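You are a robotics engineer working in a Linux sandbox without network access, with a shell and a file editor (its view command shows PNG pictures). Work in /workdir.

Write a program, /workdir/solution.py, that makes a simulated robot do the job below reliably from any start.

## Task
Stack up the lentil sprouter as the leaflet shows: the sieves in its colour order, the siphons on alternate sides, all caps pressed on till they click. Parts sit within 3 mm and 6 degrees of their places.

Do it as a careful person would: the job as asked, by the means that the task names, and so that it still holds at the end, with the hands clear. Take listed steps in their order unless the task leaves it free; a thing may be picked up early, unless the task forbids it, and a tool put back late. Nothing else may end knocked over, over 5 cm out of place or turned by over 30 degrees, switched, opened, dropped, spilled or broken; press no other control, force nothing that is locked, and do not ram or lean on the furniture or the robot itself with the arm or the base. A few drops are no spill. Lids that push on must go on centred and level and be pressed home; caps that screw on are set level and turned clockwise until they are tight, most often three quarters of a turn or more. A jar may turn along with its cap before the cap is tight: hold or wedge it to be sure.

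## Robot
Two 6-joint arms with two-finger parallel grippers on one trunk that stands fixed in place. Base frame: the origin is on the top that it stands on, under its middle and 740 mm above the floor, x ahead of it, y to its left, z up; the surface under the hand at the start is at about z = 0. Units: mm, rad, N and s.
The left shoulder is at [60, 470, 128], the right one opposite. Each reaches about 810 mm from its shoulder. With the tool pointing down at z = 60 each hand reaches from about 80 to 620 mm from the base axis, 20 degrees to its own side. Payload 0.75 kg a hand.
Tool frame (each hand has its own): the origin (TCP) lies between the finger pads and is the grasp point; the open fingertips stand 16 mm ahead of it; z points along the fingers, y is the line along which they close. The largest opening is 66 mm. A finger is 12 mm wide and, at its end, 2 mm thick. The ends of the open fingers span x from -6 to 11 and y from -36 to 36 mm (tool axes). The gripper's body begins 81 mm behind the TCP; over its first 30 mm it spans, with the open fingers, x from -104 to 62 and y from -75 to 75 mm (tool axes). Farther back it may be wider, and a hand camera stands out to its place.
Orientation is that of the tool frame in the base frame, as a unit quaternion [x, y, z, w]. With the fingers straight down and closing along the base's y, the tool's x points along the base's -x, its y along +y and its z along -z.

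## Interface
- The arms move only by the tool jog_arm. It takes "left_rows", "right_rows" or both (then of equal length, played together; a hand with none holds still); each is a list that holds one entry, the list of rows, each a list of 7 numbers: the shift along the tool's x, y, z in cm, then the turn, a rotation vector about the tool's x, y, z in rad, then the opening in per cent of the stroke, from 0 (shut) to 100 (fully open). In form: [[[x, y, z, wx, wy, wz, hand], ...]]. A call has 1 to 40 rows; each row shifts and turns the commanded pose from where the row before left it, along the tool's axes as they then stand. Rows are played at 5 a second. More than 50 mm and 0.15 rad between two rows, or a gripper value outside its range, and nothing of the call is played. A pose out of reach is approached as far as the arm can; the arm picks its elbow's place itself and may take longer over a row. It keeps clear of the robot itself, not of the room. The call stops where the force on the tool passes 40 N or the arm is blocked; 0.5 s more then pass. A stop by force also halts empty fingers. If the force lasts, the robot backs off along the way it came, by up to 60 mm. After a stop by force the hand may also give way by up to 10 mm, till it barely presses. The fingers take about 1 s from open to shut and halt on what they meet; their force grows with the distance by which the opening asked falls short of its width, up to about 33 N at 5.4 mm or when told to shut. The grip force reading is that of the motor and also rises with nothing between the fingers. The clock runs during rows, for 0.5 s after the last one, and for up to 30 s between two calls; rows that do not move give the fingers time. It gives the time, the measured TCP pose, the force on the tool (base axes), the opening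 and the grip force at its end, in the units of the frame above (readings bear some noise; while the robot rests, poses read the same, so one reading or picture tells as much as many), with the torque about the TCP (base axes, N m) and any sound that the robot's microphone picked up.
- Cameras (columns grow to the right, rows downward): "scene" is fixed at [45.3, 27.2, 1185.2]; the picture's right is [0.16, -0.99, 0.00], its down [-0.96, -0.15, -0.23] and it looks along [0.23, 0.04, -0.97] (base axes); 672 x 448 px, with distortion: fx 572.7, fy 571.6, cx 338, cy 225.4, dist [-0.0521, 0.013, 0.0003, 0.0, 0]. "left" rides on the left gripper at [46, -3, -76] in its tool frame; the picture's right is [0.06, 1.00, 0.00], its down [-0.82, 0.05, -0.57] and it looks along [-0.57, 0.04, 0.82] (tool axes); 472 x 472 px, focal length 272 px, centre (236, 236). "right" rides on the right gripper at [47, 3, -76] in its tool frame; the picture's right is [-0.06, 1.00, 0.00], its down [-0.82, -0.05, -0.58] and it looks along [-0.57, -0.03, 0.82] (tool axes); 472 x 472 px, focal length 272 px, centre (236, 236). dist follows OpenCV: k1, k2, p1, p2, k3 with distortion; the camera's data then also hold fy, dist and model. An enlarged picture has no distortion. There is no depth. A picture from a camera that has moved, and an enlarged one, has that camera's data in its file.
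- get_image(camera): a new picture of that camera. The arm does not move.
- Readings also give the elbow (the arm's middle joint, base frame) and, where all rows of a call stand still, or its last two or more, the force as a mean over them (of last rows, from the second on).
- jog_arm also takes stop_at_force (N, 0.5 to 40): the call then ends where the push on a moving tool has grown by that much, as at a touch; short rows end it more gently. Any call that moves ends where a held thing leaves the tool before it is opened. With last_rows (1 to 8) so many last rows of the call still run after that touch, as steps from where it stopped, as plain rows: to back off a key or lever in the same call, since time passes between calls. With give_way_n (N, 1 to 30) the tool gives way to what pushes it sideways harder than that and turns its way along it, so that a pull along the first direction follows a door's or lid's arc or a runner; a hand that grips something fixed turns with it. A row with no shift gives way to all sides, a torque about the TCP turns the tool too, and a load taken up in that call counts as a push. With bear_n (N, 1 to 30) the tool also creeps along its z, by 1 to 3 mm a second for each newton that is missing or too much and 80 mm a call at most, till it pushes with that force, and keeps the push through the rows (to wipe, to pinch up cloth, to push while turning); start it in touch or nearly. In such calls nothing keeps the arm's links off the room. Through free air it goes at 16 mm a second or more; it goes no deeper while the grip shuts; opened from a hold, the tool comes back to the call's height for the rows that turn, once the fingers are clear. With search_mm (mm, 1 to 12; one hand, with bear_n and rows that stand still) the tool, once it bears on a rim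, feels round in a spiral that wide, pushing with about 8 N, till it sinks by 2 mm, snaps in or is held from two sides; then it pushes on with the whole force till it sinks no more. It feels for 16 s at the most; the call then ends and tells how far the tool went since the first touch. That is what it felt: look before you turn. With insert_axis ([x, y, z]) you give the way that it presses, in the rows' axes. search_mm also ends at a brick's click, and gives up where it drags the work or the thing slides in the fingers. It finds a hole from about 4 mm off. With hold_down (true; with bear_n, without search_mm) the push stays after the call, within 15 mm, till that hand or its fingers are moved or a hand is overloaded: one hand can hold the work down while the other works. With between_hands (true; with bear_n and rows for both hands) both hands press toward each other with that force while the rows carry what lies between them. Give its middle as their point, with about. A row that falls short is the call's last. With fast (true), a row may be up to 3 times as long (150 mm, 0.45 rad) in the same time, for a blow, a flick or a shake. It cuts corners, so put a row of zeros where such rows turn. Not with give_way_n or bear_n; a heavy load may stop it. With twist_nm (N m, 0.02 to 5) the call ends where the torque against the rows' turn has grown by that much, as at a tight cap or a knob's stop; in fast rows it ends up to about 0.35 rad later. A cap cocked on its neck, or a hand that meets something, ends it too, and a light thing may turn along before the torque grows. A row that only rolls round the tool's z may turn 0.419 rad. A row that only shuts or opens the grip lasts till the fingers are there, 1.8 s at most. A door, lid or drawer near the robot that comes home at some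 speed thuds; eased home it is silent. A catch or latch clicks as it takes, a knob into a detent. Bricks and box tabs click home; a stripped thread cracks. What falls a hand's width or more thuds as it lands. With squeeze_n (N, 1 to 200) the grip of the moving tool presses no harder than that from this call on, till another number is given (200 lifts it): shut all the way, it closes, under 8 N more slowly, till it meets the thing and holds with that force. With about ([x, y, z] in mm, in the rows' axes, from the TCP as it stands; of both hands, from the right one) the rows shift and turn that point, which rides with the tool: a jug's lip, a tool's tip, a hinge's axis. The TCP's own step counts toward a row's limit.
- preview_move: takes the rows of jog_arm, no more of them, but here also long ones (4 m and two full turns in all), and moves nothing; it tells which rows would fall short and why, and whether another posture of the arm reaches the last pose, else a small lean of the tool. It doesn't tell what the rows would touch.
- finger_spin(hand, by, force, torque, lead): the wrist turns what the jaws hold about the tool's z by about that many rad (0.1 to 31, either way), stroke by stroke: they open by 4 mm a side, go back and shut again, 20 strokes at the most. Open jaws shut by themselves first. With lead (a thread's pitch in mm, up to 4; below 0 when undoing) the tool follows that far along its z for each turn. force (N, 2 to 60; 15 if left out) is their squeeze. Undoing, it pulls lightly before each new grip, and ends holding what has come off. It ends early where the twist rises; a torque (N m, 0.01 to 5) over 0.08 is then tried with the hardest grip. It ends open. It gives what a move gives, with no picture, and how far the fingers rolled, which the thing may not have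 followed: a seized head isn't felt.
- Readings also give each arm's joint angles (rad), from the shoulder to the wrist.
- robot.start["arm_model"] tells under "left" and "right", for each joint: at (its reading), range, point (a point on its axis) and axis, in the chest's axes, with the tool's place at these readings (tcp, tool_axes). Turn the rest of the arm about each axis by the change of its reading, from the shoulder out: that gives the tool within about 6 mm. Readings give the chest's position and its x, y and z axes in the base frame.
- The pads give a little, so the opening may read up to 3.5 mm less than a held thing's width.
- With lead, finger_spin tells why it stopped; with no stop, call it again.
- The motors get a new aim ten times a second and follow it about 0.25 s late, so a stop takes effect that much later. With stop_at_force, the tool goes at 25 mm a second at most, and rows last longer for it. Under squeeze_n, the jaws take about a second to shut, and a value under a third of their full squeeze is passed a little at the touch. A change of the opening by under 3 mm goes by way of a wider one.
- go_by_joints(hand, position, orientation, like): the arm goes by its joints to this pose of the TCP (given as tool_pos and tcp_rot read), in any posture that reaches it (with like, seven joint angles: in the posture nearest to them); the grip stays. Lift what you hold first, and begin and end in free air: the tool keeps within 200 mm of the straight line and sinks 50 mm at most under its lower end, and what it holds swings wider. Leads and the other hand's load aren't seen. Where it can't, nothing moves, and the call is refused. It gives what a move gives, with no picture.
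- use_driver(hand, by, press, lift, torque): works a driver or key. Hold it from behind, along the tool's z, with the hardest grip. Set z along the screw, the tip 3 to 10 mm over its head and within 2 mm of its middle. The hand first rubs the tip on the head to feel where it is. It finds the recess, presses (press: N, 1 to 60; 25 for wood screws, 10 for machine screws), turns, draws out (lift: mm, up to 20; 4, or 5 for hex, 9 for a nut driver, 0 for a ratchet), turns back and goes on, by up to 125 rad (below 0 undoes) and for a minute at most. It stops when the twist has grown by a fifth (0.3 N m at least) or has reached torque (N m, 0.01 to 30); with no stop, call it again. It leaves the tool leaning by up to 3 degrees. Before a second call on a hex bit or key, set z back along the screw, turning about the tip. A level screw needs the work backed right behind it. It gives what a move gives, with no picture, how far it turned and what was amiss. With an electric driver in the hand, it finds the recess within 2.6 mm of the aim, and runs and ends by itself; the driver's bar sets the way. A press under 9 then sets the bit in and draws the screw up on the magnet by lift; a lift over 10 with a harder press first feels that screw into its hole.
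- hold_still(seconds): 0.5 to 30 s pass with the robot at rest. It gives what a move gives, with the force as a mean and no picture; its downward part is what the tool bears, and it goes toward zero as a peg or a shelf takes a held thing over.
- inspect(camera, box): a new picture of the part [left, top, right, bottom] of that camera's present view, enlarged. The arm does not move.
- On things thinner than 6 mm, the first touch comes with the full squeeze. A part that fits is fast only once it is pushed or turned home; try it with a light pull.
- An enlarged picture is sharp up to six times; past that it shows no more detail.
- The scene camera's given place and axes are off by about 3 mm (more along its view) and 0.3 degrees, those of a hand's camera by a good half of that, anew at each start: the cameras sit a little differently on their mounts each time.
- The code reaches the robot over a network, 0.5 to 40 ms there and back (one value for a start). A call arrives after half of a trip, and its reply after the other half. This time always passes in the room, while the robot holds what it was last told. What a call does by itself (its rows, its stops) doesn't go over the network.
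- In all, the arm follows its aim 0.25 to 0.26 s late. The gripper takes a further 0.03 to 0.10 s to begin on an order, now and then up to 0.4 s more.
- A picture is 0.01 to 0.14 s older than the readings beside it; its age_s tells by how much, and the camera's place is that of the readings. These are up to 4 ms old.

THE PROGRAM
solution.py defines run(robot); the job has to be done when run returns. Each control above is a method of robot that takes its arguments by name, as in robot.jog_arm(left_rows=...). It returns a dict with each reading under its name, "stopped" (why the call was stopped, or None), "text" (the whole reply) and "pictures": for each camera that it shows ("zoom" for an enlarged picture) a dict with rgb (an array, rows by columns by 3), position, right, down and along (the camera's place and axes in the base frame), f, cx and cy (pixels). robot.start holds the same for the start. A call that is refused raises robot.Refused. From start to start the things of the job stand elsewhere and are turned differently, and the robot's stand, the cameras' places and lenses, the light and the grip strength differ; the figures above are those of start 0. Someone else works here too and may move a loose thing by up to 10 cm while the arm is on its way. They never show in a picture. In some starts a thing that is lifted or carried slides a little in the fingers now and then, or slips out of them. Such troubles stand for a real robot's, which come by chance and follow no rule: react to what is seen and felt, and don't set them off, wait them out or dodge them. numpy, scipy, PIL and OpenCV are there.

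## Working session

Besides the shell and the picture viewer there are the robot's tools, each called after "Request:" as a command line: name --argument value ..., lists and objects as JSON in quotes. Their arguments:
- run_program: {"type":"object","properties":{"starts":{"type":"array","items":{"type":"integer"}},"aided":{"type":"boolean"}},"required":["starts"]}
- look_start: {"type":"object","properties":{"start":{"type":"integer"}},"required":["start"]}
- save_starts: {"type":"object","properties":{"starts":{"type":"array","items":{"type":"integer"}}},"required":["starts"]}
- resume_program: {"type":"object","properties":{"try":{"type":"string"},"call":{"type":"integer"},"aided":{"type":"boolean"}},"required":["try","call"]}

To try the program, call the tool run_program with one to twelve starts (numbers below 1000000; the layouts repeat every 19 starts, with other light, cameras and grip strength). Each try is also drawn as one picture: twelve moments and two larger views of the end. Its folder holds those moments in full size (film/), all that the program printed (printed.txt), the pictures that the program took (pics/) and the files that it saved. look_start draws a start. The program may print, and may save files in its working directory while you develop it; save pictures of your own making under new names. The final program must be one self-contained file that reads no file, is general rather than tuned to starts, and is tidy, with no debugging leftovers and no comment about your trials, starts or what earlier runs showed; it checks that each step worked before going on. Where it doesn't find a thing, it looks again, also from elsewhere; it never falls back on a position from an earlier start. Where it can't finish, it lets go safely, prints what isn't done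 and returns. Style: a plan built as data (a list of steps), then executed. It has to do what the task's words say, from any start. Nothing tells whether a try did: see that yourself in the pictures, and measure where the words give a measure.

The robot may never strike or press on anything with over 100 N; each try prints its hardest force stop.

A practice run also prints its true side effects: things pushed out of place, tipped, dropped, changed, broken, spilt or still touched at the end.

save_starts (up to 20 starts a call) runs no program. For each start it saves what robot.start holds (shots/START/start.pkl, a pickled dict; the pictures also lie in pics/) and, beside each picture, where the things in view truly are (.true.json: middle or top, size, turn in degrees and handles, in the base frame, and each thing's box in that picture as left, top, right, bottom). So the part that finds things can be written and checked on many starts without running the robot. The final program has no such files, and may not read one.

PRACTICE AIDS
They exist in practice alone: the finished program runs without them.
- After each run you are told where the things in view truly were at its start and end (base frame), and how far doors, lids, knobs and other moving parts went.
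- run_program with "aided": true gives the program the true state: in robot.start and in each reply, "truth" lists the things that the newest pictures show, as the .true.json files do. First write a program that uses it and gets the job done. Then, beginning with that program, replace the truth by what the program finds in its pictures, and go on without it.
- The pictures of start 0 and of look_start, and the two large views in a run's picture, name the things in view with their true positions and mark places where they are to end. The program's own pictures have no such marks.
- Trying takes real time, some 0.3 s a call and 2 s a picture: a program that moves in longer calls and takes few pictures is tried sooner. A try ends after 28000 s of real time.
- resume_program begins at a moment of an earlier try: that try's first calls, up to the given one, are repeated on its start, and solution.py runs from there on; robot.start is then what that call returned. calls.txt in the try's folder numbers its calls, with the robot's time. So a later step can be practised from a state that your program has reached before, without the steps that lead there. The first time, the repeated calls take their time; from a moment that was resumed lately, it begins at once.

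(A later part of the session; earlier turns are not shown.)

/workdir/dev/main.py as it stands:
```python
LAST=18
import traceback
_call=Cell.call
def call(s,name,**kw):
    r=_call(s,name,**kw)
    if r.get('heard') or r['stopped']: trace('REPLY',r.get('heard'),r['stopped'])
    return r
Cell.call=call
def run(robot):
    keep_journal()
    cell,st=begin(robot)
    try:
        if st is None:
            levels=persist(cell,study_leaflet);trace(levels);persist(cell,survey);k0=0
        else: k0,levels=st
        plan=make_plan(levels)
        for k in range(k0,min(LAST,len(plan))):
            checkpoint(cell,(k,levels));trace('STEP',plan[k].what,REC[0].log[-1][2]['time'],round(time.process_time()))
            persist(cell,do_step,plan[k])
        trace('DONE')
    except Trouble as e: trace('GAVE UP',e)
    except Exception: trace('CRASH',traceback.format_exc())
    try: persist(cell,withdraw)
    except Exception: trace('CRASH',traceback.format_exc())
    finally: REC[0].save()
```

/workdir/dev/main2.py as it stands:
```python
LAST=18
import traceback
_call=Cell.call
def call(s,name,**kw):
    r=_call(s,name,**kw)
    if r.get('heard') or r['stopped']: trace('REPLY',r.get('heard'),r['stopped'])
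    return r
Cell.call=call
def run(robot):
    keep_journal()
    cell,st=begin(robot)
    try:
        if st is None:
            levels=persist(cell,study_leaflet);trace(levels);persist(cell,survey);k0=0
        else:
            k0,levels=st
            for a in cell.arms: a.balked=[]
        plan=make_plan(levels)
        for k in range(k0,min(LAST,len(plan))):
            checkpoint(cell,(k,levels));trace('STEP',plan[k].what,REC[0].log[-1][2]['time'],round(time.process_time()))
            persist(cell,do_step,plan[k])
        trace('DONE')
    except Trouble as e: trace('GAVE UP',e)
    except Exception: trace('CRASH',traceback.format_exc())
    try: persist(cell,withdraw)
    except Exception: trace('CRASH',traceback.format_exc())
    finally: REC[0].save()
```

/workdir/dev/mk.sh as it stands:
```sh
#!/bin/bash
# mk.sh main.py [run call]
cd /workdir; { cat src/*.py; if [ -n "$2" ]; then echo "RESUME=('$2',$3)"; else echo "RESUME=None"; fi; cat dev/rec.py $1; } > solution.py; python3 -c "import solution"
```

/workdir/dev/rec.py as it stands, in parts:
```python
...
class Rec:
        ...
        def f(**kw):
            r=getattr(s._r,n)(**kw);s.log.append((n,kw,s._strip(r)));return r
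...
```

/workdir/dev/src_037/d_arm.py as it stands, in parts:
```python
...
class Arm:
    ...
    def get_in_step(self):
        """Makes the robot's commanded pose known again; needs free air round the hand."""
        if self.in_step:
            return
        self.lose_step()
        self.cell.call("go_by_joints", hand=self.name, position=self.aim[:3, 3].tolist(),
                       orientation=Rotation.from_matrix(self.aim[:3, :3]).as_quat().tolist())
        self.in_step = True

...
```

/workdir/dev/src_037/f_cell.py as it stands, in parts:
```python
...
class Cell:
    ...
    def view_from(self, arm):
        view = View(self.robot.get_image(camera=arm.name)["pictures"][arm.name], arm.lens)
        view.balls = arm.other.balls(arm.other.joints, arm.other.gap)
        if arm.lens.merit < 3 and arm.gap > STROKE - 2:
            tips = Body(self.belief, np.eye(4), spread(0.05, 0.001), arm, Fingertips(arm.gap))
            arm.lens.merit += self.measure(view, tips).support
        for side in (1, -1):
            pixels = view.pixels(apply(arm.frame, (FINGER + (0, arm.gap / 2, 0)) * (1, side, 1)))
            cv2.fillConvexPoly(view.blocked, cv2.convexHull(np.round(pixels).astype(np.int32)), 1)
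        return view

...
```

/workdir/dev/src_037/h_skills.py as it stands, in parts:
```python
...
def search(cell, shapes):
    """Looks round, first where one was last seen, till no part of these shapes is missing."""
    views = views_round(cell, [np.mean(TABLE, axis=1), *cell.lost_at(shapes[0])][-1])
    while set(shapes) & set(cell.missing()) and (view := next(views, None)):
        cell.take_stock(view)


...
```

Request:
run_program --starts '[118,119,120,121,122,123,124,125,126,127]'

```text
start 118: the program ran to its end; ended at 1080 s after 510 calls; force stops 0; side effects: none; picture: runs/037_start118/film.png
truly, at the start (base frame, mm): drip pan middle [393.0, 70.0, 20.0], turned -90.0 degrees; sprouting tray middle [295.0, -144.0, 20.0], turned -97.0 degrees; green seed sieve middle [454.0, 348.0, 9.0], turned -103.0 degrees; sprouting tray middle [123.0, -269.0, 20.0], turned 167.0 degrees; orange seed sieve middle [176.0, 120.0, 9.0], turned 39.0 degrees; sprouting tray middle [419.0, -122.0, 20.0], turned -99.0 degrees; blue seed sieve middle [494.0, 536.0, 9.0], turned -77.0 degrees; sprouting tray middle [355.0, -293.0, 20.0], turned -118.0 degrees; yellow seed sieve middle [473.0, 220.0, 9.0], turned -90.0 degrees; sprouting tray middle [514.0, -110.0, 20.0], turned -93.0 degrees; purple seed sieve middle [219.0, 473.0, 9.0], turned -166.0 degrees; sprouter lid middle [553.0, -338.0, 15.0], turned 117.0 degrees; watering funnel middle [249.0, 26.0, 21.0], turned -71.0 degrees; siphon cap middle [215.0, 186.0, 9.0], turned -73.0 degrees; siphon cap middle [281.0, 146.0, 9.0], turned 155.0 degrees; siphon cap middle [339.0, -48.0, 9.0], turned 122.0 degrees
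truly, at the end (base frame, mm): drip pan middle [393.0, 70.0, 20.0], turned -90.0 degrees; sprouting tray middle [393.0, 70.0, 152.0], turned 90.0 degrees; green seed sieve middle [393.0, 88.0, 49.0], turned -90.0 degrees; sprouting tray middle [393.0, 70.0, 185.0], turned -90.0 degrees; orange seed sieve middle [393.0, 54.0, 82.0], turned 90.0 degrees; sprouting tray middle [393.0, 70.0, 119.0], turned -90.0 degrees; blue seed sieve middle [392.0, 87.0, 115.0], turned -89.0 degrees; sprouting tray middle [393.0, 71.0, 86.0], turned 90.0 degrees; yellow seed sieve middle [392.0, 52.0, 148.0], turned -90.0 degrees; sprouting tray middle [393.0, 70.0, 53.0], turned -90.0 degrees; purple seed sieve middle [394.0, 88.0, 181.0], turned -89.0 degrees; sprouter lid middle [393.0, 70.0, 213.0], turned -90.0 degrees; watering funnel middle [392.0, 106.0, 229.0], turned 40.0 degrees; siphon cap middle [393.0, 28.0, 50.0], turned 112.0 degrees; vent cap middle [393.0, 30.0, 218.0], turned -68.0 degrees
The sprouter is stacked up.

start 119: the program ran to its end; ended at 1084 s after 529 calls; force stops 0; side effects: none; picture: runs/037_start119/film.png
truly, at the start (base frame, mm): 
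truly, at the end (base frame, mm): drip pan middle [393.0, -1.0, 20.0], turned -90.0 degrees; sprouting tray middle [393.0, -2.0, 119.0], turned -90.0 degrees; green seed sieve middle [393.0, 16.0, 49.0], turned -90.0 degrees; sprouting tray middle [394.0, -2.0, 86.0], turned 90.0 degrees; orange seed sieve middle [392.0, -19.0, 82.0], turned -90.0 degrees; sprouting tray middle [394.0, -1.0, 53.0], turned -90.0 degrees; blue seed sieve middle [393.0, 16.0, 115.0], turned -90.0 degrees; sprouting tray middle [393.0, -1.0, 152.0], turned 89.0 degrees; yellow seed sieve middle [393.0, -19.0, 148.0], turned -90.0 degrees; sprouting tray middle [393.0, -1.0, 185.0], turned -91.0 degrees; purple seed sieve middle [392.0, 17.0, 181.0], turned 90.0 degrees; sprouter lid middle [393.0, 0.0, 213.0], turned -91.0 degrees; watering funnel middle [393.0, 35.0, 229.0], turned -101.0 degrees; siphon cap middle [392.0, -43.0, 182.0], turned 75.0 degrees; siphon cap middle [393.0, 41.0, 149.0], turned 163.0 degrees; siphon cap middle [393.0, -44.0, 116.0], turned -98.0 degrees
The sprouter is stacked up.

start 120: the program ran to its end; ended at 1089 s after 509 calls; force stops 0; side effects: none; picture: runs/037_start120/film.png
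truly, at the start (base frame, mm): 
truly, at the end (base frame, mm): drip pan middle [393.0, 70.0, 20.0], turned -90.0 degrees; sprouting tray middle [393.0, 70.0, 86.0], turned 90.0 degrees; green seed sieve middle [392.0, 87.0, 49.0], turned -90.0 degrees; sprouting tray middle [393.0, 70.0, 152.0], turned 90.0 degrees; orange seed sieve middle [392.0, 53.0, 82.0], turned -90.0 degrees; sprouting tray middle [392.0, 71.0, 185.0], turned -90.0 degrees; blue seed sieve middle [393.0, 87.0, 115.0], turned 90.0 degrees; sprouting tray middle [392.0, 70.0, 119.0], turned -90.0 degrees; yellow seed sieve middle [392.0, 53.0, 148.0], turned -90.0 degrees; sprouting tray middle [393.0, 70.0, 53.0], turned -90.0 degrees; purple seed sieve middle [392.0, 88.0, 181.0], turned 90.0 degrees; sprouter lid middle [393.0, 72.0, 213.0], turned -90.0 degrees; watering funnel middle [393.0, 107.0, 229.0], turned 96.0 degrees; vent cap middle [393.0, 32.0, 218.0], turned -86.0 degrees
The sprouter is stacked up.

start 121: the program ran to its end; ended at 1285 s after 696 calls; force stops 0; side effects: none; picture: runs/037_start121/film.png
truly, at the start (base frame, mm): drip pan middle [393.0, -1.0, 20.0], turned -90.0 degrees; sprouting tray middle [287.0, -182.0, 20.0], turned -97.0 degrees; green seed sieve middle [433.0, 336.0, 9.0], turned 124.0 degrees; sprouting tray middle [129.0, -249.0, 20.0], turned 46.0 degrees; orange seed sieve middle [290.0, 147.0, 9.0], turned -62.0 degrees; sprouting tray middle [427.0, -160.0, 20.0], turned -83.0 degrees; blue seed sieve middle [290.0, 502.0, 9.0], turned 132.0 degrees; sprouting tray middle [339.0, -403.0, 20.0], turned 42.0 degrees; yellow seed sieve middle [479.0, 127.0, 9.0], turned -58.0 degrees; sprouting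 tray middle [537.0, -220.0, 20.0], turned -87.0 degrees; purple seed sieve middle [337.0, 403.0, 9.0], turned -54.0 degrees; sprouter lid middle [596.0, -368.0, 15.0], turned -150.0 degrees; watering funnel middle [268.0, -21.0, 21.0], turned -90.0 degrees; siphon cap middle [212.0, -120.0, 9.0], turned -62.0 degrees; siphon cap middle [349.0, 197.0, 9.0], turned 59.0 degrees; siphon cap middle [153.0, 79.0, 9.0], turned -49.0 degrees
truly, at the end (base frame, mm): drip pan middle [393.0, -1.0, 20.0], turned -90.0 degrees; sprouting tray middle [393.0, -1.0, 53.0], turned -90.0 degrees; green seed sieve middle [400.0, 24.0, 82.0], turned 87.0 degrees; sprouting tray middle [129.0, -249.0, 20.0], turned 46.0 degrees; orange seed sieve middle [290.0, 147.0, 9.0], turned -62.0 degrees; sprouting tray middle [427.0, -160.0, 20.0], turned -83.0 degrees; blue seed sieve middle [290.0, 502.0, 9.0], turned 132.0 degrees; sprouting tray middle [339.0, -403.0, 20.0], turned 42.0 degrees; yellow seed sieve middle [479.0, 127.0, 9.0], turned -58.0 degrees; sprouting tray middle [537.0, -220.0, 20.0], turned -87.0 degrees; purple seed sieve middle [337.0, 403.0, 9.0], turned -54.0 degrees; sprouter lid middle [596.0, -368.0, 15.0], turned -150.0 degrees; watering funnel middle [268.0, -21.0, 21.0], turned -90.0 degrees; siphon cap middle [212.0, -120.0, 9.0], turned -62.0 degrees; siphon cap middle [349.0, 197.0, 9.0], turned 59.0 degrees; siphon cap middle [153.0, 79.0, 9.0], turned -49.0 degrees
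Stopped, as no green sieve is to be seen. Not done: green sieve, siphon cap 1, tray 2, orange sieve, siphon cap 2, tray 3, blue sieve, siphon cap 3, tray 4, yellow sieve, siphon cap 4, tray 5, purple sieve, siphon cap 5, lid, funnel, vent cap.

start 122: the program ran to its end; ended at 1024 s after 475 calls; force stops 0; side effects: none; picture: runs/037_start122/film.png
truly, at the start (base frame, mm): drip pan middle [393.0, 70.0, 20.0], turned -90.0 degrees; sprouting tray middle [276.0, -103.0, 20.0], turned -115.0 degrees; green seed sieve middle [425.0, 466.0, 9.0], turned -129.0 degrees; sprouting tray middle [173.0, -279.0, 20.0], turned 142.0 degrees; orange seed sieve middle [280.0, 226.0, 9.0], turned -90.0 degrees; sprouting tray middle [410.0, -107.0, 20.0], turned -101.0 degrees; blue seed sieve middle [249.0, 462.0, 9.0], turned 35.0 degrees; sprouting tray middle [387.0, -299.0, 20.0], turned -100.0 degrees; yellow seed sieve middle [479.0, 240.0, 9.0], turned -87.0 degrees; sprouting tray middle [498.0, -170.0, 20.0], turned -113.0 degrees; purple seed sieve middle [365.0, 326.0, 9.0], turned 132.0 degrees; sprouter lid middle [579.0, -343.0, 15.0], turned -92.0 degrees; watering funnel middle [238.0, 54.0, 21.0], turned -108.0 degrees; siphon cap middle [148.0, 19.0, 9.0], turned -88.0 degrees; siphon cap middle [211.0, 149.0, 9.0], turned -86.0 degrees; siphon cap middle [467.0, 373.0, 9.0], turned -10.0 degrees
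truly, at the end (base frame, mm): drip pan middle [393.0, 70.0, 20.0], turned -90.0 degrees; sprouting tray middle [393.0, 70.0, 152.0], turned 90.0 degrees; green seed sieve middle [393.0, 87.0, 49.0], turned -90.0 degrees; sprouting tray middle [393.0, 70.0, 185.0], turned -90.0 degrees; orange seed sieve middle [393.0, 52.0, 82.0], turned 90.0 degrees; sprouting tray middle [393.0, 70.0, 119.0], turned -90.0 degrees; blue seed sieve middle [394.0, 88.0, 115.0], turned 90.0 degrees; sprouting tray middle [393.0, 69.0, 86.0], turned 90.0 degrees; yellow seed sieve middle [391.0, 51.0, 148.0], turned -90.0 degrees; sprouting tray middle [393.0, 70.0, 53.0], turned -90.0 degrees; purple seed sieve middle [392.0, 88.0, 181.0], turned -90.0 degrees; sprouter lid middle [393.0, 70.0, 213.0], turned -89.0 degrees; watering funnel middle [393.0, 106.0, 229.0], turned 14.0 degrees; siphon cap middle [393.0, 111.0, 83.0], turned -99.0 degrees; siphon cap middle [393.0, 28.0, 50.0], turned 64.0 degrees; siphon cap middle [393.0, 28.0, 116.0], turned -31.0 degrees
The sprouter is stacked up.

start 123: the program ran to its end; ended at 1102 s after 535 calls; force stops 0; side effects: none; picture: runs/037_start123/film.png
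truly, at the start (base frame, mm): drip pan middle [370.0, 30.0, 20.0], turned -74.0 degrees; sprouting tray middle [154.0, -146.0, 20.0], turned -74.0 degrees; green seed sieve middle [447.0, 237.0, 9.0], turned -88.0 degrees; sprouting tray middle [275.0, -356.0, 20.0], turned -61.0 degrees; orange seed sieve middle [240.0, 136.0, 9.0], turned 64.0 degrees; sprouting tray middle [366.0, -179.0, 20.0], turned -60.0 degrees; blue seed sieve middle [397.0, 444.0, 9.0], turned -82.0 degrees; sprouting tray middle [449.0, -349.0, 20.0], turned -99.0 degrees; yellow seed sieve middle [473.0, 149.0, 9.0], turned -90.0 degrees; sprouting tray middle [492.0, -145.0, 20.0], turned -75.0 degrees; purple seed sieve middle [315.0, 262.0, 9.0], turned -90.0 degrees; sprouter lid middle [604.0, -421.0, 15.0], turned 124.0 degrees; watering funnel middle [249.0, -10.0, 21.0], turned -93.0 degrees; siphon cap middle [162.0, 10.0, 9.0], turned 29.0 degrees; siphon cap middle [134.0, 283.0, 9.0], turned -56.0 degrees; siphon cap middle [170.0, 183.0, 9.0], turned 138.0 degrees
truly, at the end (base frame, mm): drip pan middle [370.0, 30.0, 20.0], turned -74.0 degrees; sprouting tray middle [370.0, 30.0, 86.0], turned 106.0 degrees; green seed sieve middle [364.0, 47.0, 49.0], turned -74.0 degrees; sprouting tray middle [370.0, 30.0, 152.0], turned 106.0 degrees; orange seed sieve middle [375.0, 13.0, 82.0], turned 106.0 degrees; sprouting tray middle [369.0, 30.0, 119.0], turned -74.0 degrees; blue seed sieve middle [366.0, 46.0, 115.0], turned 106.0 degrees; sprouting tray middle [370.0, 30.0, 185.0], turned -74.0 degrees; yellow seed sieve middle [373.0, 12.0, 148.0], turned -74.0 degrees; sprouting tray middle [370.0, 30.0, 53.0], turned -74.0 degrees; purple seed sieve middle [365.0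, 46.0, 181.0], turned 106.0 degrees; sprouter lid middle [371.0, 29.0, 213.0], turned -74.0 degrees; watering funnel middle [361.0, 64.0, 229.0], turned -41.0 degrees; siphon cap middle [382.0, -11.0, 50.0], turned 15.0 degrees; siphon cap middle [358.0, 70.0, 83.0], turned 124.0 degrees; vent cap middle [382.0, -9.0, 218.0], turned 44.0 degrees
The sprouter is stacked up.

start 124: the program ran to its end; ended at 1940 s after 995 calls; force stops 0; side effects: none; picture: runs/037_start124/film.png
truly, at the start (base frame, mm): drip pan middle [393.0, 70.0, 20.0], turned -90.0 degrees; sprouting tray middle [124.0, -102.0, 20.0], turned -51.0 degrees; green seed sieve middle [138.0, 208.0, 9.0], turned -104.0 degrees; sprouting tray middle [233.0, -304.0, 20.0], turned 41.0 degrees; orange seed sieve middle [302.0, 214.0, 9.0], turned -100.0 degrees; sprouting tray middle [395.0, -150.0, 20.0], turned -86.0 degrees; blue seed sieve middle [417.0, 447.0, 9.0], turned -135.0 degrees; sprouting tray middle [411.0, -408.0, 20.0], turned -154.0 degrees; yellow seed sieve middle [468.0, 267.0, 9.0], turned -75.0 degrees; sprouting tray middle [600.0, -153.0, 20.0], turned -47.0 degrees; purple seed sieve middle [211.0, 408.0, 9.0], turned -8.0 degrees; sprouter lid middle [560.0, -268.0, 15.0], turned 142.0 degrees; watering funnel middle [243.0, -13.0, 21.0], turned -104.0 degrees; siphon cap middle [361.0, 282.0, 9.0], turned 61.0 degrees; siphon cap middle [308.0, -35.0, 9.0], turned -99.0 degrees; siphon cap middle [200.0, 33.0, 9.0], turned -146.0 degrees
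truly, at the end (base frame, mm): drip pan middle [393.0, 70.0, 20.0], turned -90.0 degrees; sprouting tray middle [393.0, 70.0, 86.0], turned 90.0 degrees; green seed sieve middle [392.0, 88.0, 49.0], turned -90.0 degrees; sprouting tray middle [393.0, 70.0, 185.0], turned -89.0 degrees; orange seed sieve middle [393.0, 52.0, 82.0], turned -90.0 degrees; sprouting tray middle [393.0, 69.0, 119.0], turned -89.0 degrees; blue seed sieve middle [394.0, 86.0, 115.0], turned 90.0 degrees; sprouting tray middle [393.0, 70.0, 53.0], turned -90.0 degrees; yellow seed sieve middle [393.0, 51.0, 148.0], turned -89.0 degrees; sprouting tray middle [393.0, 69.0, 152.0], turned 91.0 degrees; purple seed sieve middle [392.0, 86.0, 181.0], turned 91.0 degrees; sprouter lid middle [393.0, 70.0, 213.0], turned -89.0 degrees; watering funnel middle [393.0, 105.0, 229.0], turned -25.0 degrees; siphon cap middle [394.0, 28.0, 182.0], turned -166.0 degrees; vent cap middle [394.0, 30.0, 218.0], turned 24.0 degrees
The sprouter is stacked up.

start 125: the program ran to its end; ended at 1142 s after 534 calls; force stops 0; side effects: none; picture: runs/037_start125/film.png
truly, at the start (base frame, mm): 
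truly, at the end (base frame, mm): drip pan middle [393.0, -1.0, 20.0], turned -90.0 degrees; sprouting tray middle [394.0, 0.0, 185.0], turned -92.0 degrees; green seed sieve middle [393.0, 17.0, 49.0], turned -90.0 degrees; sprouting tray middle [394.0, -1.0, 53.0], turned -90.0 degrees; orange seed sieve middle [393.0, -18.0, 82.0], turned -90.0 degrees; sprouting tray middle [394.0, -1.0, 86.0], turned 90.0 degrees; blue seed sieve middle [394.0, 17.0, 115.0], turned -90.0 degrees; sprouting tray middle [394.0, 0.0, 152.0], turned 89.0 degrees; yellow seed sieve middle [393.0, -17.0, 148.0], turned -91.0 degrees; sprouting tray middle [394.0, -1.0, 119.0], turned -91.0 degrees; purple seed sieve middle [394.0, 17.0, 181.0], turned 88.0 degrees; sprouter lid middle [394.0, 0.0, 213.0], turned -92.0 degrees; watering funnel middle [394.0, 36.0, 229.0], turned -5.0 degrees; siphon cap middle [395.0, 42.0, 149.0], turned 153.0 degrees; vent cap middle [392.0, -40.0, 218.0], turned -100.0 degrees
The sprouter is stacked up.

start 126: the program ran to its end; ended at 1039 s after 485 calls; force stops 0; side effects: none; picture: runs/037_start126/film.png
truly, at the start (base frame, mm): 
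truly, at the end (base frame, mm): drip pan middle [393.0, 70.0, 20.0], turned -90.0 degrees; sprouting tray middle [395.0, 69.0, 185.0], turned -89.0 degrees; green seed sieve middle [393.0, 88.0, 49.0], turned -90.0 degrees; sprouting tray middle [394.0, 69.0, 152.0], turned 90.0 degrees; orange seed sieve middle [394.0, 53.0, 82.0], turned 90.0 degrees; sprouting tray middle [394.0, 70.0, 119.0], turned -90.0 degrees; blue seed sieve middle [393.0, 87.0, 115.0], turned 91.0 degrees; sprouting tray middle [394.0, 70.0, 86.0], turned 90.0 degrees; yellow seed sieve middle [394.0, 51.0, 148.0], turned -90.0 degrees; sprouting tray middle [394.0, 70.0, 53.0], turned -90.0 degrees; sprouter lid middle [394.0, 69.0, 213.0], turned -90.0 degrees; watering funnel middle [394.0, 105.0, 229.0], turned 56.0 degrees; vent cap middle [394.0, 29.0, 218.0], turned -44.0 degrees
The sprouter is stacked up.

start 127: the program ran to its end; ended at 1091 s after 526 calls; force stops 0; side effects: none; picture: runs/037_start127/film.png
truly, at the start (base frame, mm): 
truly, at the end (base frame, mm): drip pan middle [393.0, -1.0, 20.0], turned -90.0 degrees; sprouting tray middle [394.0, -1.0, 53.0], turned -90.0 degrees; green seed sieve middle [393.0, 15.0, 49.0], turned -90.0 degrees; sprouting tray middle [394.0, 0.0, 86.0], turned 90.0 degrees; orange seed sieve middle [394.0, -18.0, 82.0], turned -90.0 degrees; sprouting tray middle [394.0, 0.0, 119.0], turned -90.0 degrees; blue seed sieve middle [394.0, 17.0, 115.0], turned 90.0 degrees; sprouting tray middle [394.0, 0.0, 152.0], turned 90.0 degrees; yellow seed sieve middle [394.0, -18.0, 148.0], turned -90.0 degrees; sprouting tray middle [394.0, 0.0, 185.0], turned -90.0 degrees; purple seed sieve middle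 [393.0, 18.0, 181.0], turned -90.0 degrees; sprouter lid middle [394.0, 0.0, 213.0], turned -90.0 degrees; watering funnel middle [393.0, 36.0, 229.0], turned -163.0 degrees; siphon cap middle [394.0, -42.0, 182.0], turned -17.0 degrees; siphon cap middle [395.0, -42.0, 116.0], turned -88.0 degrees; siphon cap middle [394.0, -43.0, 50.0], turned -168.0 degrees
The sprouter is stacked up.
```

```bash
cd /workdir; awk '{printf "%s:%s ", $1, $4} NR%20==0{print ""}' runs/037_start121/calls.txt | sed 's/jog_arm/j/g; s/get_image/I/g; s/go_by_joints/G/g; s/inspect/Z/g' | sed -n 4,8p; python3 - <<'E'
import cv2,glob,numpy as np,re
F=sorted(glob.glob('runs/037_start121/pics/*.png'),key=lambda f:int(re.search(r'pics/(\d+)',f)[1]))
L=[l.split() for l in open('runs/037_start121/calls.txt')];C=[l[0] for l in L if l[3] in('get_image','inspect')]
F=F[3:];S=[(c,f) for c,f in zip(C,F) if int(c)>92][:12]
ims=[cv2.putText(cv2.resize(cv2.imread(f),(400,400)),c+f[-10:],(5,20),0,.6,(0,255,255),2) for c,f in S]
cv2.imwrite('view/a.jpg',np.vstack([np.hstack(ims[i:i+4]) for i in(0,4,8)]))
E
```

```text
61:I 62:j 63:j 64:j 65:j 66:I 67:j 68:G 69:j 70:G 71:j 72:I 73:j 74:I 75:j 76:j 77:I 78:j 79:Z 80:Z 
81:Z 82:Z 83:Z 84:Z 85:Z 86:Z 87:j 88:I 89:j 90:I 91:j 92:I 93:j 94:j 95:I 96:j 97:j 98:I 99:j 100:I 
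101:j 102:j 103:j 104:I 105:j 106:j 107:I 108:j 109:I 110:j 111:Z 112:Z 113:Z 114:Z 115:Z 116:Z 117:Z 118:Z 119:j 120:I 
121:j 122:j 123:I 124:j 125:I 126:j 127:j 128:I 129:j 130:j 131:I 132:j 133:j 134:I 135:j 136:I 137:j 138:j 139:I 140:j 
141:I 142:j 143:j 144:I 145:j 146:I 147:j 148:j 149:I 150:j 151:I 152:j 153:j 154:I 155:j 156:I 157:j 158:j 159:I 160:j 
```

View /workdir/view/a.jpg

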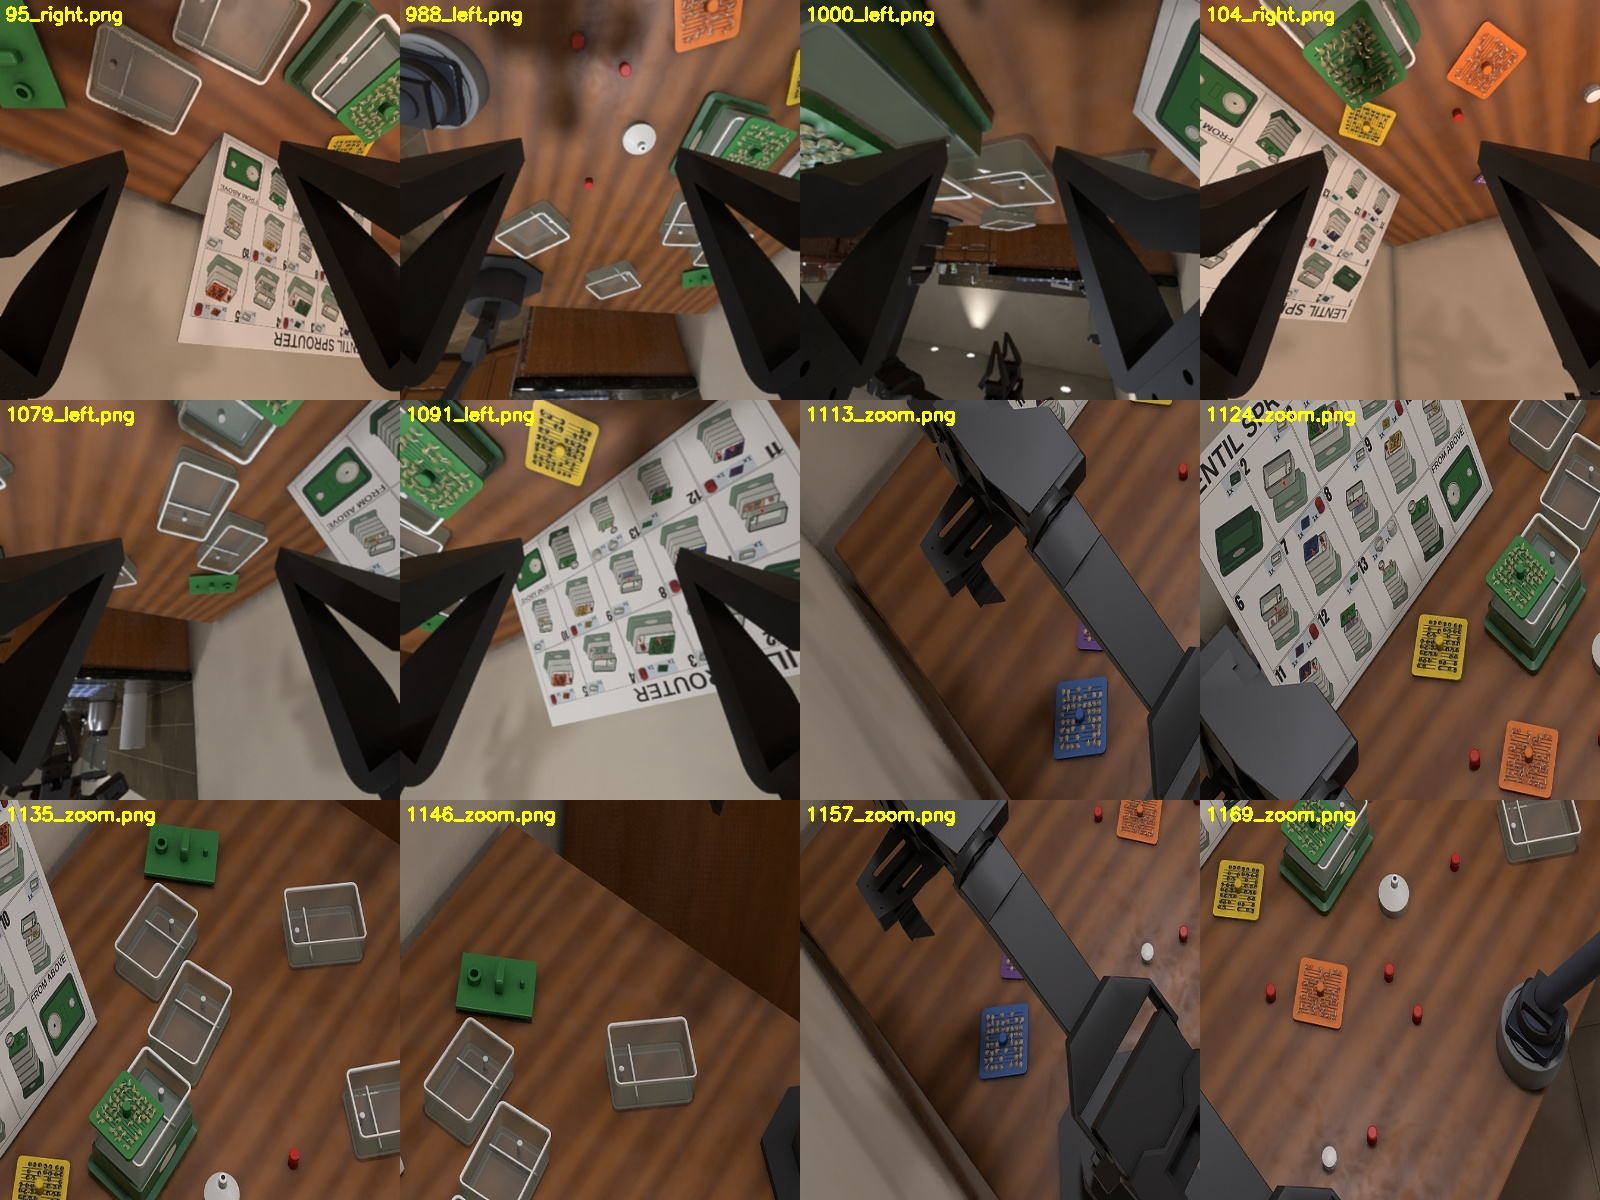

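```bash
cd /workdir && cat > dev/pv.py <<'E'
import cv2,glob,numpy as np,re,sys
run,a,n=sys.argv[1],int(sys.argv[2]),int(sys.argv[3])
F=sorted(glob.glob(f'runs/{run}/pics/*.png'),key=lambda f:int(re.search(r'pics/(\d+)',f)[1]))[3:]
L=[l.split() for l in open(f'runs/{run}/calls.txt')];C=[l[0] for l in L if l[3] in('get_image','inspect')]
S=[(c,f) for c,f in zip(C,F) if int(c)>=a][:n]
ims=[cv2.putText(cv2.resize(cv2.imread(f),(400,400)),c+' '+f.split('_')[-1][0],(5,20),0,.6,(0,255,255),2) for c,f in S]
cv2.imwrite('view/a.jpg',np.vstack([np.hstack(ims[i:i+4]) for i in range(0,n,4)]))
E
sed -n 52,72p runs/037_start121/calls.txt | tr '\n' ';'; python3 dev/pv.py 037_start121 57 8; sed 's/^LAST=18/LAST=2/' dev/main.py | sed 's/^def run(robot):/ATTEMPTS=2\ndef run(robot):/' > dev/main2.py; bash dev/mk.sh dev/main2.py; grep -n inspect runs/037_start124/calls.txt | cut -d: -f1 | tr '\n' ' '
```

```text
52 116.5 s jog_arm;53 118.2 s jog_arm;54 118.2 s get_image;55 123.2 s jog_arm;56 131.4 s jog_arm;57 131.4 s get_image;58 135.9 s jog_arm;59 135.9 s get_image;60 137.9 s jog_arm;61 138.0 s get_image;62 139.9 s jog_arm;63 141.9 s jog_arm;64 143.8 s jog_arm;65 148.7 s jog_arm;66 148.8 s get_image;67 152.5 s jog_arm;68 153.2 s go_by_joints;69 157.4 s jog_arm;70 158.1 s go_by_joints;71 161.9 s jog_arm;72 161.9 s get_image;5 6 7 8 9 10 11 12 148 149 150 151 152 153 154 306 307 308 309 310 311 312 455 456 457 458 459 460 461 612 613 614 615 616 617 618 768 769 770 771 772 773 774 849 850 851 852 853 854 855 
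```

View /workdir/view/a.jpg

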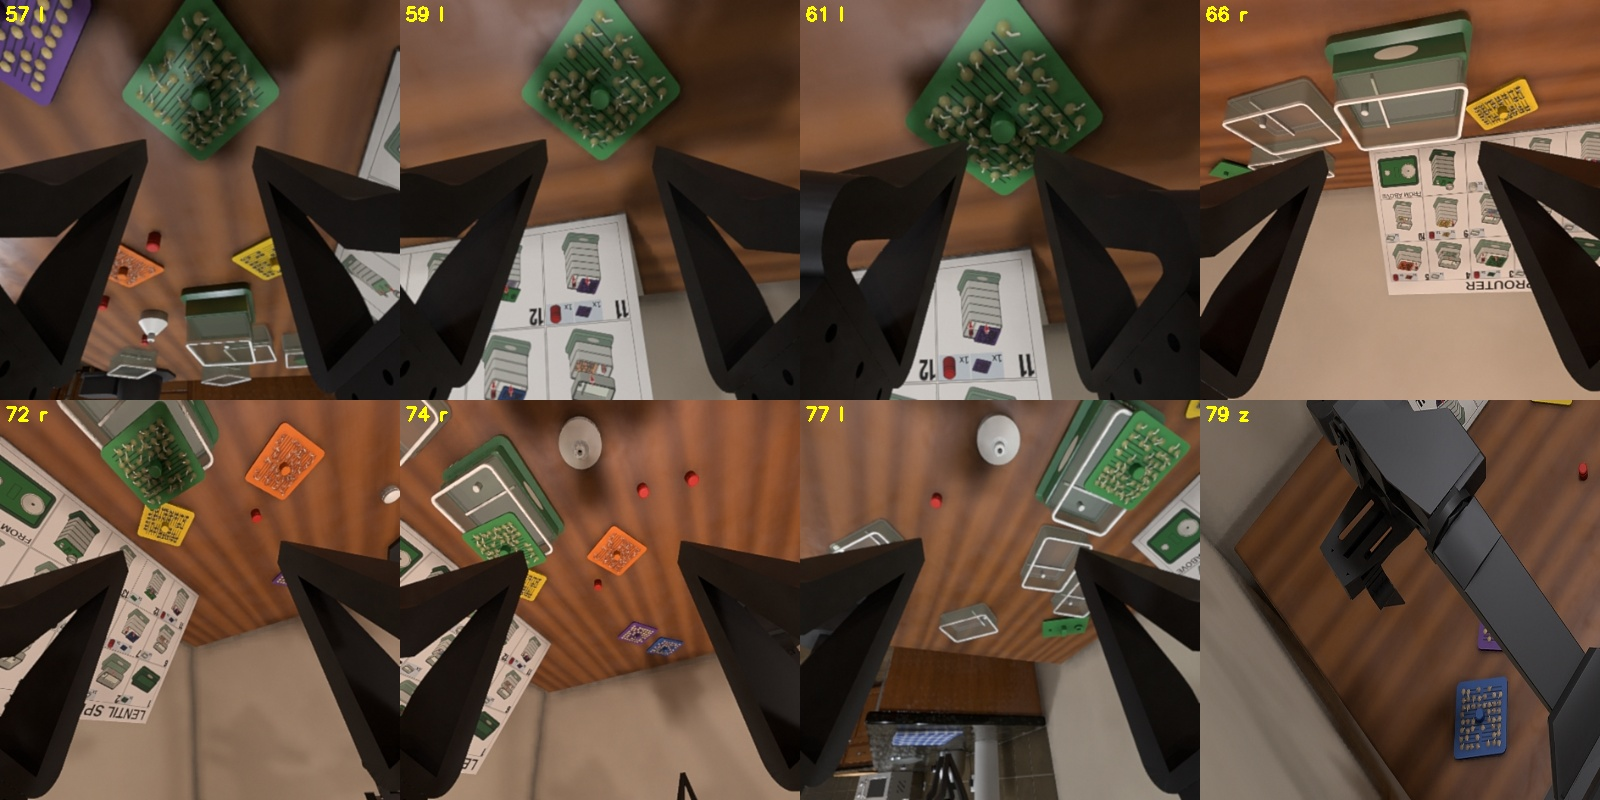

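Request:
run_program --starts '[121]' --aided true

```text
start 121: the program ran to its end; ended at 189 s after 92 calls; force stops 0; side effects: none; picture: runs/038_start121/film.png
truly, at the start (base frame, mm): drip pan middle [393.0, -1.0, 20.0], turned -90.0 degrees; sprouting tray middle [287.0, -182.0, 20.0], turned -97.0 degrees; green seed sieve middle [433.0, 336.0, 9.0], turned 124.0 degrees; sprouting tray middle [129.0, -249.0, 20.0], turned 46.0 degrees; orange seed sieve middle [290.0, 147.0, 9.0], turned -62.0 degrees; sprouting tray middle [427.0, -160.0, 20.0], turned -83.0 degrees; blue seed sieve middle [290.0, 502.0, 9.0], turned 132.0 degrees; sprouting tray middle [339.0, -403.0, 20.0], turned 42.0 degrees; yellow seed sieve middle [479.0, 127.0, 9.0], turned -58.0 degrees; sprouting tray middle [537.0, -220.0, 20.0], turned -87.0 degrees; purple seed sieve middle [337.0, 403.0, 9.0], turned -54.0 degrees; sprouter lid middle [596.0, -368.0, 15.0], turned -150.0 degrees; watering funnel middle [268.0, -21.0, 21.0], turned -90.0 degrees; siphon cap middle [212.0, -120.0, 9.0], turned -62.0 degrees; siphon cap middle [349.0, 197.0, 9.0], turned 59.0 degrees; siphon cap middle [153.0, 79.0, 9.0], turned -49.0 degrees
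truly, at the end (base frame, mm): drip pan middle [393.0, -1.0, 20.0], turned -90.0 degrees; sprouting tray middle [393.0, -1.0, 53.0], turned -90.0 degrees; green seed sieve middle [392.0, 16.0, 49.0], turned 91.0 degrees; sprouting tray middle [129.0, -249.0, 20.0], turned 46.0 degrees; orange seed sieve middle [290.0, 147.0, 9.0], turned -62.0 degrees; sprouting tray middle [427.0, -160.0, 20.0], turned -83.0 degrees; blue seed sieve middle [290.0, 502.0, 9.0], turned 132.0 degrees; sprouting tray middle [339.0, -403.0, 20.0], turned 42.0 degrees; yellow seed sieve middle [479.0, 127.0, 9.0], turned -58.0 degrees; sprouting tray middle [537.0, -220.0, 20.0], turned -87.0 degrees; purple seed sieve middle [337.0, 403.0, 9.0], turned -54.0 degrees; sprouter lid middle [596.0, -368.0, 15.0], turned -150.0 degrees; watering funnel middle [268.0, -21.0, 21.0], turned -90.0 degrees; siphon cap middle [212.0, -120.0, 9.0], turned -62.0 degrees; siphon cap middle [349.0, 197.0, 9.0], turned 59.0 degrees; siphon cap middle [153.0, 79.0, 9.0], turned -49.0 degrees
```

```bash
cd /workdir && grep -A32 "STEP green" runs/038_start121/trace.txt | cut -c1-140
```

```text
[57] STEP green sieve 121.9 57
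[57] route green sieve [436.9  328.48  -0.03] 1.1445907133613504 ('left', (2, np.float64(0.13962634015954636)))
[60] take H green 1.00/0.91
[60] TROUBLE the green sieve lies otherwise than it seemed to
[60] route green sieve [436.94 328.45  -0.04] 1.066682088586604 ('left', (2, np.float64(0.13962634015954636)))
[62] take H green 1.00/0.93
[64] take H green 0.99/0.80
[65] settle [ 0.7  -0.85  0.47]
[66] gap 10.2
[67] lookouts [(-60, np.float64(3.1)), (30, np.float64(2.2))]
[69] base H tray 0.98/1.00
[71] own H green 0.90/0.50
[72] look H tray 0.88/0.71 green 0.80/0.90
[72] misfit [-0.11 -4.12 51.45  0.09  1.   -1.58] 52.2 err [ 2.02  0.45 -0.18] tilt 1
[75] look H tray 0.82/0.63 green 0.75/0.88
[75] misfit [-1.55 -3.13 44.49 -0.1  -0.1  -0.16] 44.6 err [ 1.42  0.48 -0.13] tilt 1
[76] settle [ 0.14  0.42 -2.82]
[78] own H green 0.95/0.50
[79] touch H green 0.91/0.86
[79] misfit [ 0.07 -3.27 22.11 -0.27  0.22  0.04] 22.4 err [1.09 0.37 0.49] tilt 0
[80] settle [-0.55 -0.87  3.13]
[81] settle [ 0.37 -0.24  0.77]
[81] misfit [-0.44  0.24 10.22 -0.01  0.25 -0.08] 10.4 err [1.59 0.84 0.61] tilt 0
[82] misfit [ 0.27 -1.32  4.91 -0.58 -0.12  0.2 ] 5.4 err [1.24 0.37 0.3 ] tilt 1
[84] own H green 0.98/0.25
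[85] touch H green 0.97/0.64
[85] misfit [-1.07  0.51  0.69 -0.02 -0.11 -0.27] 0.8 err [0.9  0.11 0.08] tilt 1
[85] misfit [-1.07  0.51  0.69 -0.02 -0.11 -0.27] 0.8 err [0.9  0.11 0.08] tilt 1
[85] lean [-0. -0.  0.] [-1.08  0.51  0.  ]
[85] misfit [-1.07  0.51  0.69 -0.02 -0.11 -0.27] 0.8 err [0.9  0.11 0.08] tilt 1
[86] settle [ 0.8  -0.28  1.27]
[87] settle [0.02 0.27 1.46]
[90] end H green 1.00/0.77
```

```bash
cd /workdir && ls && ls dev src && wc -l src/*.py && cat dev/mk.sh dev/main.py
```

```text
all.py
dev
pics
runs
shots
solution.py
src
start0
view
dev:
007_start3.pkl
008_start10.pkl
b1.py
bench.py
blue.py
c1.py
c2.py
clicks.sh
col.py
col2.py
col3.py
d1.py
d2.py
d3.py
d4.py
e1.py
e2.py
e3.py
e4.py
e5.py
e6.py
ed.py
ends.py
errs.py
final.py
finger.py
finger2.py
jr.py
jv.py
k10.py
k11.py
k12.py
k7.py
k8.py
k9.py
kin1.py
kin2.py
kin3.py
kin4.py
kin5.py
kin6.py
l1.py
l2.py
laya.pkl
layb.pkl
layx.pkl
layy.pkl
leaf0.py
lean.py
lean2.py
lg.py
lib0.py
main.py
main0.py
main2.py
main3.py
mk.sh
mock.py
mockall.sh
mont.py
p1.py
pans.py
pans2.py
play.py
plot.py
pv.py
rec.py
regress.py
rp.py
s1.py
s2.py
s3.py
scan.py
scan2.py
shapefit.py
shear.py
slip.py
slots.py
solution_023.py
solution_033.py
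solution_037.py
src_023
src_037
stiff.py
sum.py
surv.py
sv.py
sv2.py
t1.py
t2.py
t3.py
t4.py
tile.py
tr.sh
truepose.py
vw.py
w1.py
worst.py
x1.py
x2.py
x3.py
x4.py

src:
a_geom.py
b_shape.py
c_fit.py
d_arm.py
e_belief.py
f_cell.py
g_plan.py
h_skills.py
i_job.py
  101 src/a_geom.py
  185 src/b_shape.py
  265 src/c_fit.py
  244 src/d_arm.py
   87 src/e_belief.py
  289 src/f_cell.py
  266 src/g_plan.py
  356 src/h_skills.py
  311 src/i_job.py
 2104 total
#!/bin/bash
# mk.sh main.py [run call]
cd /workdir; { cat src/*.py; if [ -n "$2" ]; then echo "RESUME=('$2',$3)"; else echo "RESUME=None"; fi; cat dev/rec.py $1; } > solution.py; python3 -c "import solution"
LAST=18
import traceback
_call=Cell.call
def call(s,name,**kw):
    r=_call(s,name,**kw)
    if r.get('heard') or r['stopped']: trace('REPLY',r.get('heard'),r['stopped'])
    return r
Cell.call=call
def run(robot):
    keep_journal()
    cell,st=begin(robot)
    try:
        if st is None:
            levels=persist(cell,study_leaflet);trace(levels);persist(cell,survey);k0=0
        else: k0,levels=st
        plan=make_plan(levels)
        for k in range(k0,min(LAST,len(plan))):
            checkpoint(cell,(k,levels));trace('STEP',plan[k].what,REC[0].log[-1][2]['time'],round(time.process_time()))
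            persist(cell,do_step,plan[k])
        trace('DONE')
    except Trouble as e: trace('GAVE UP',e)
    except Exception: trace('CRASH',traceback.format_exc())
    try: persist(cell,withdraw)
    except Exception: trace('CRASH',traceback.format_exc())
    finally: REC[0].save()
```

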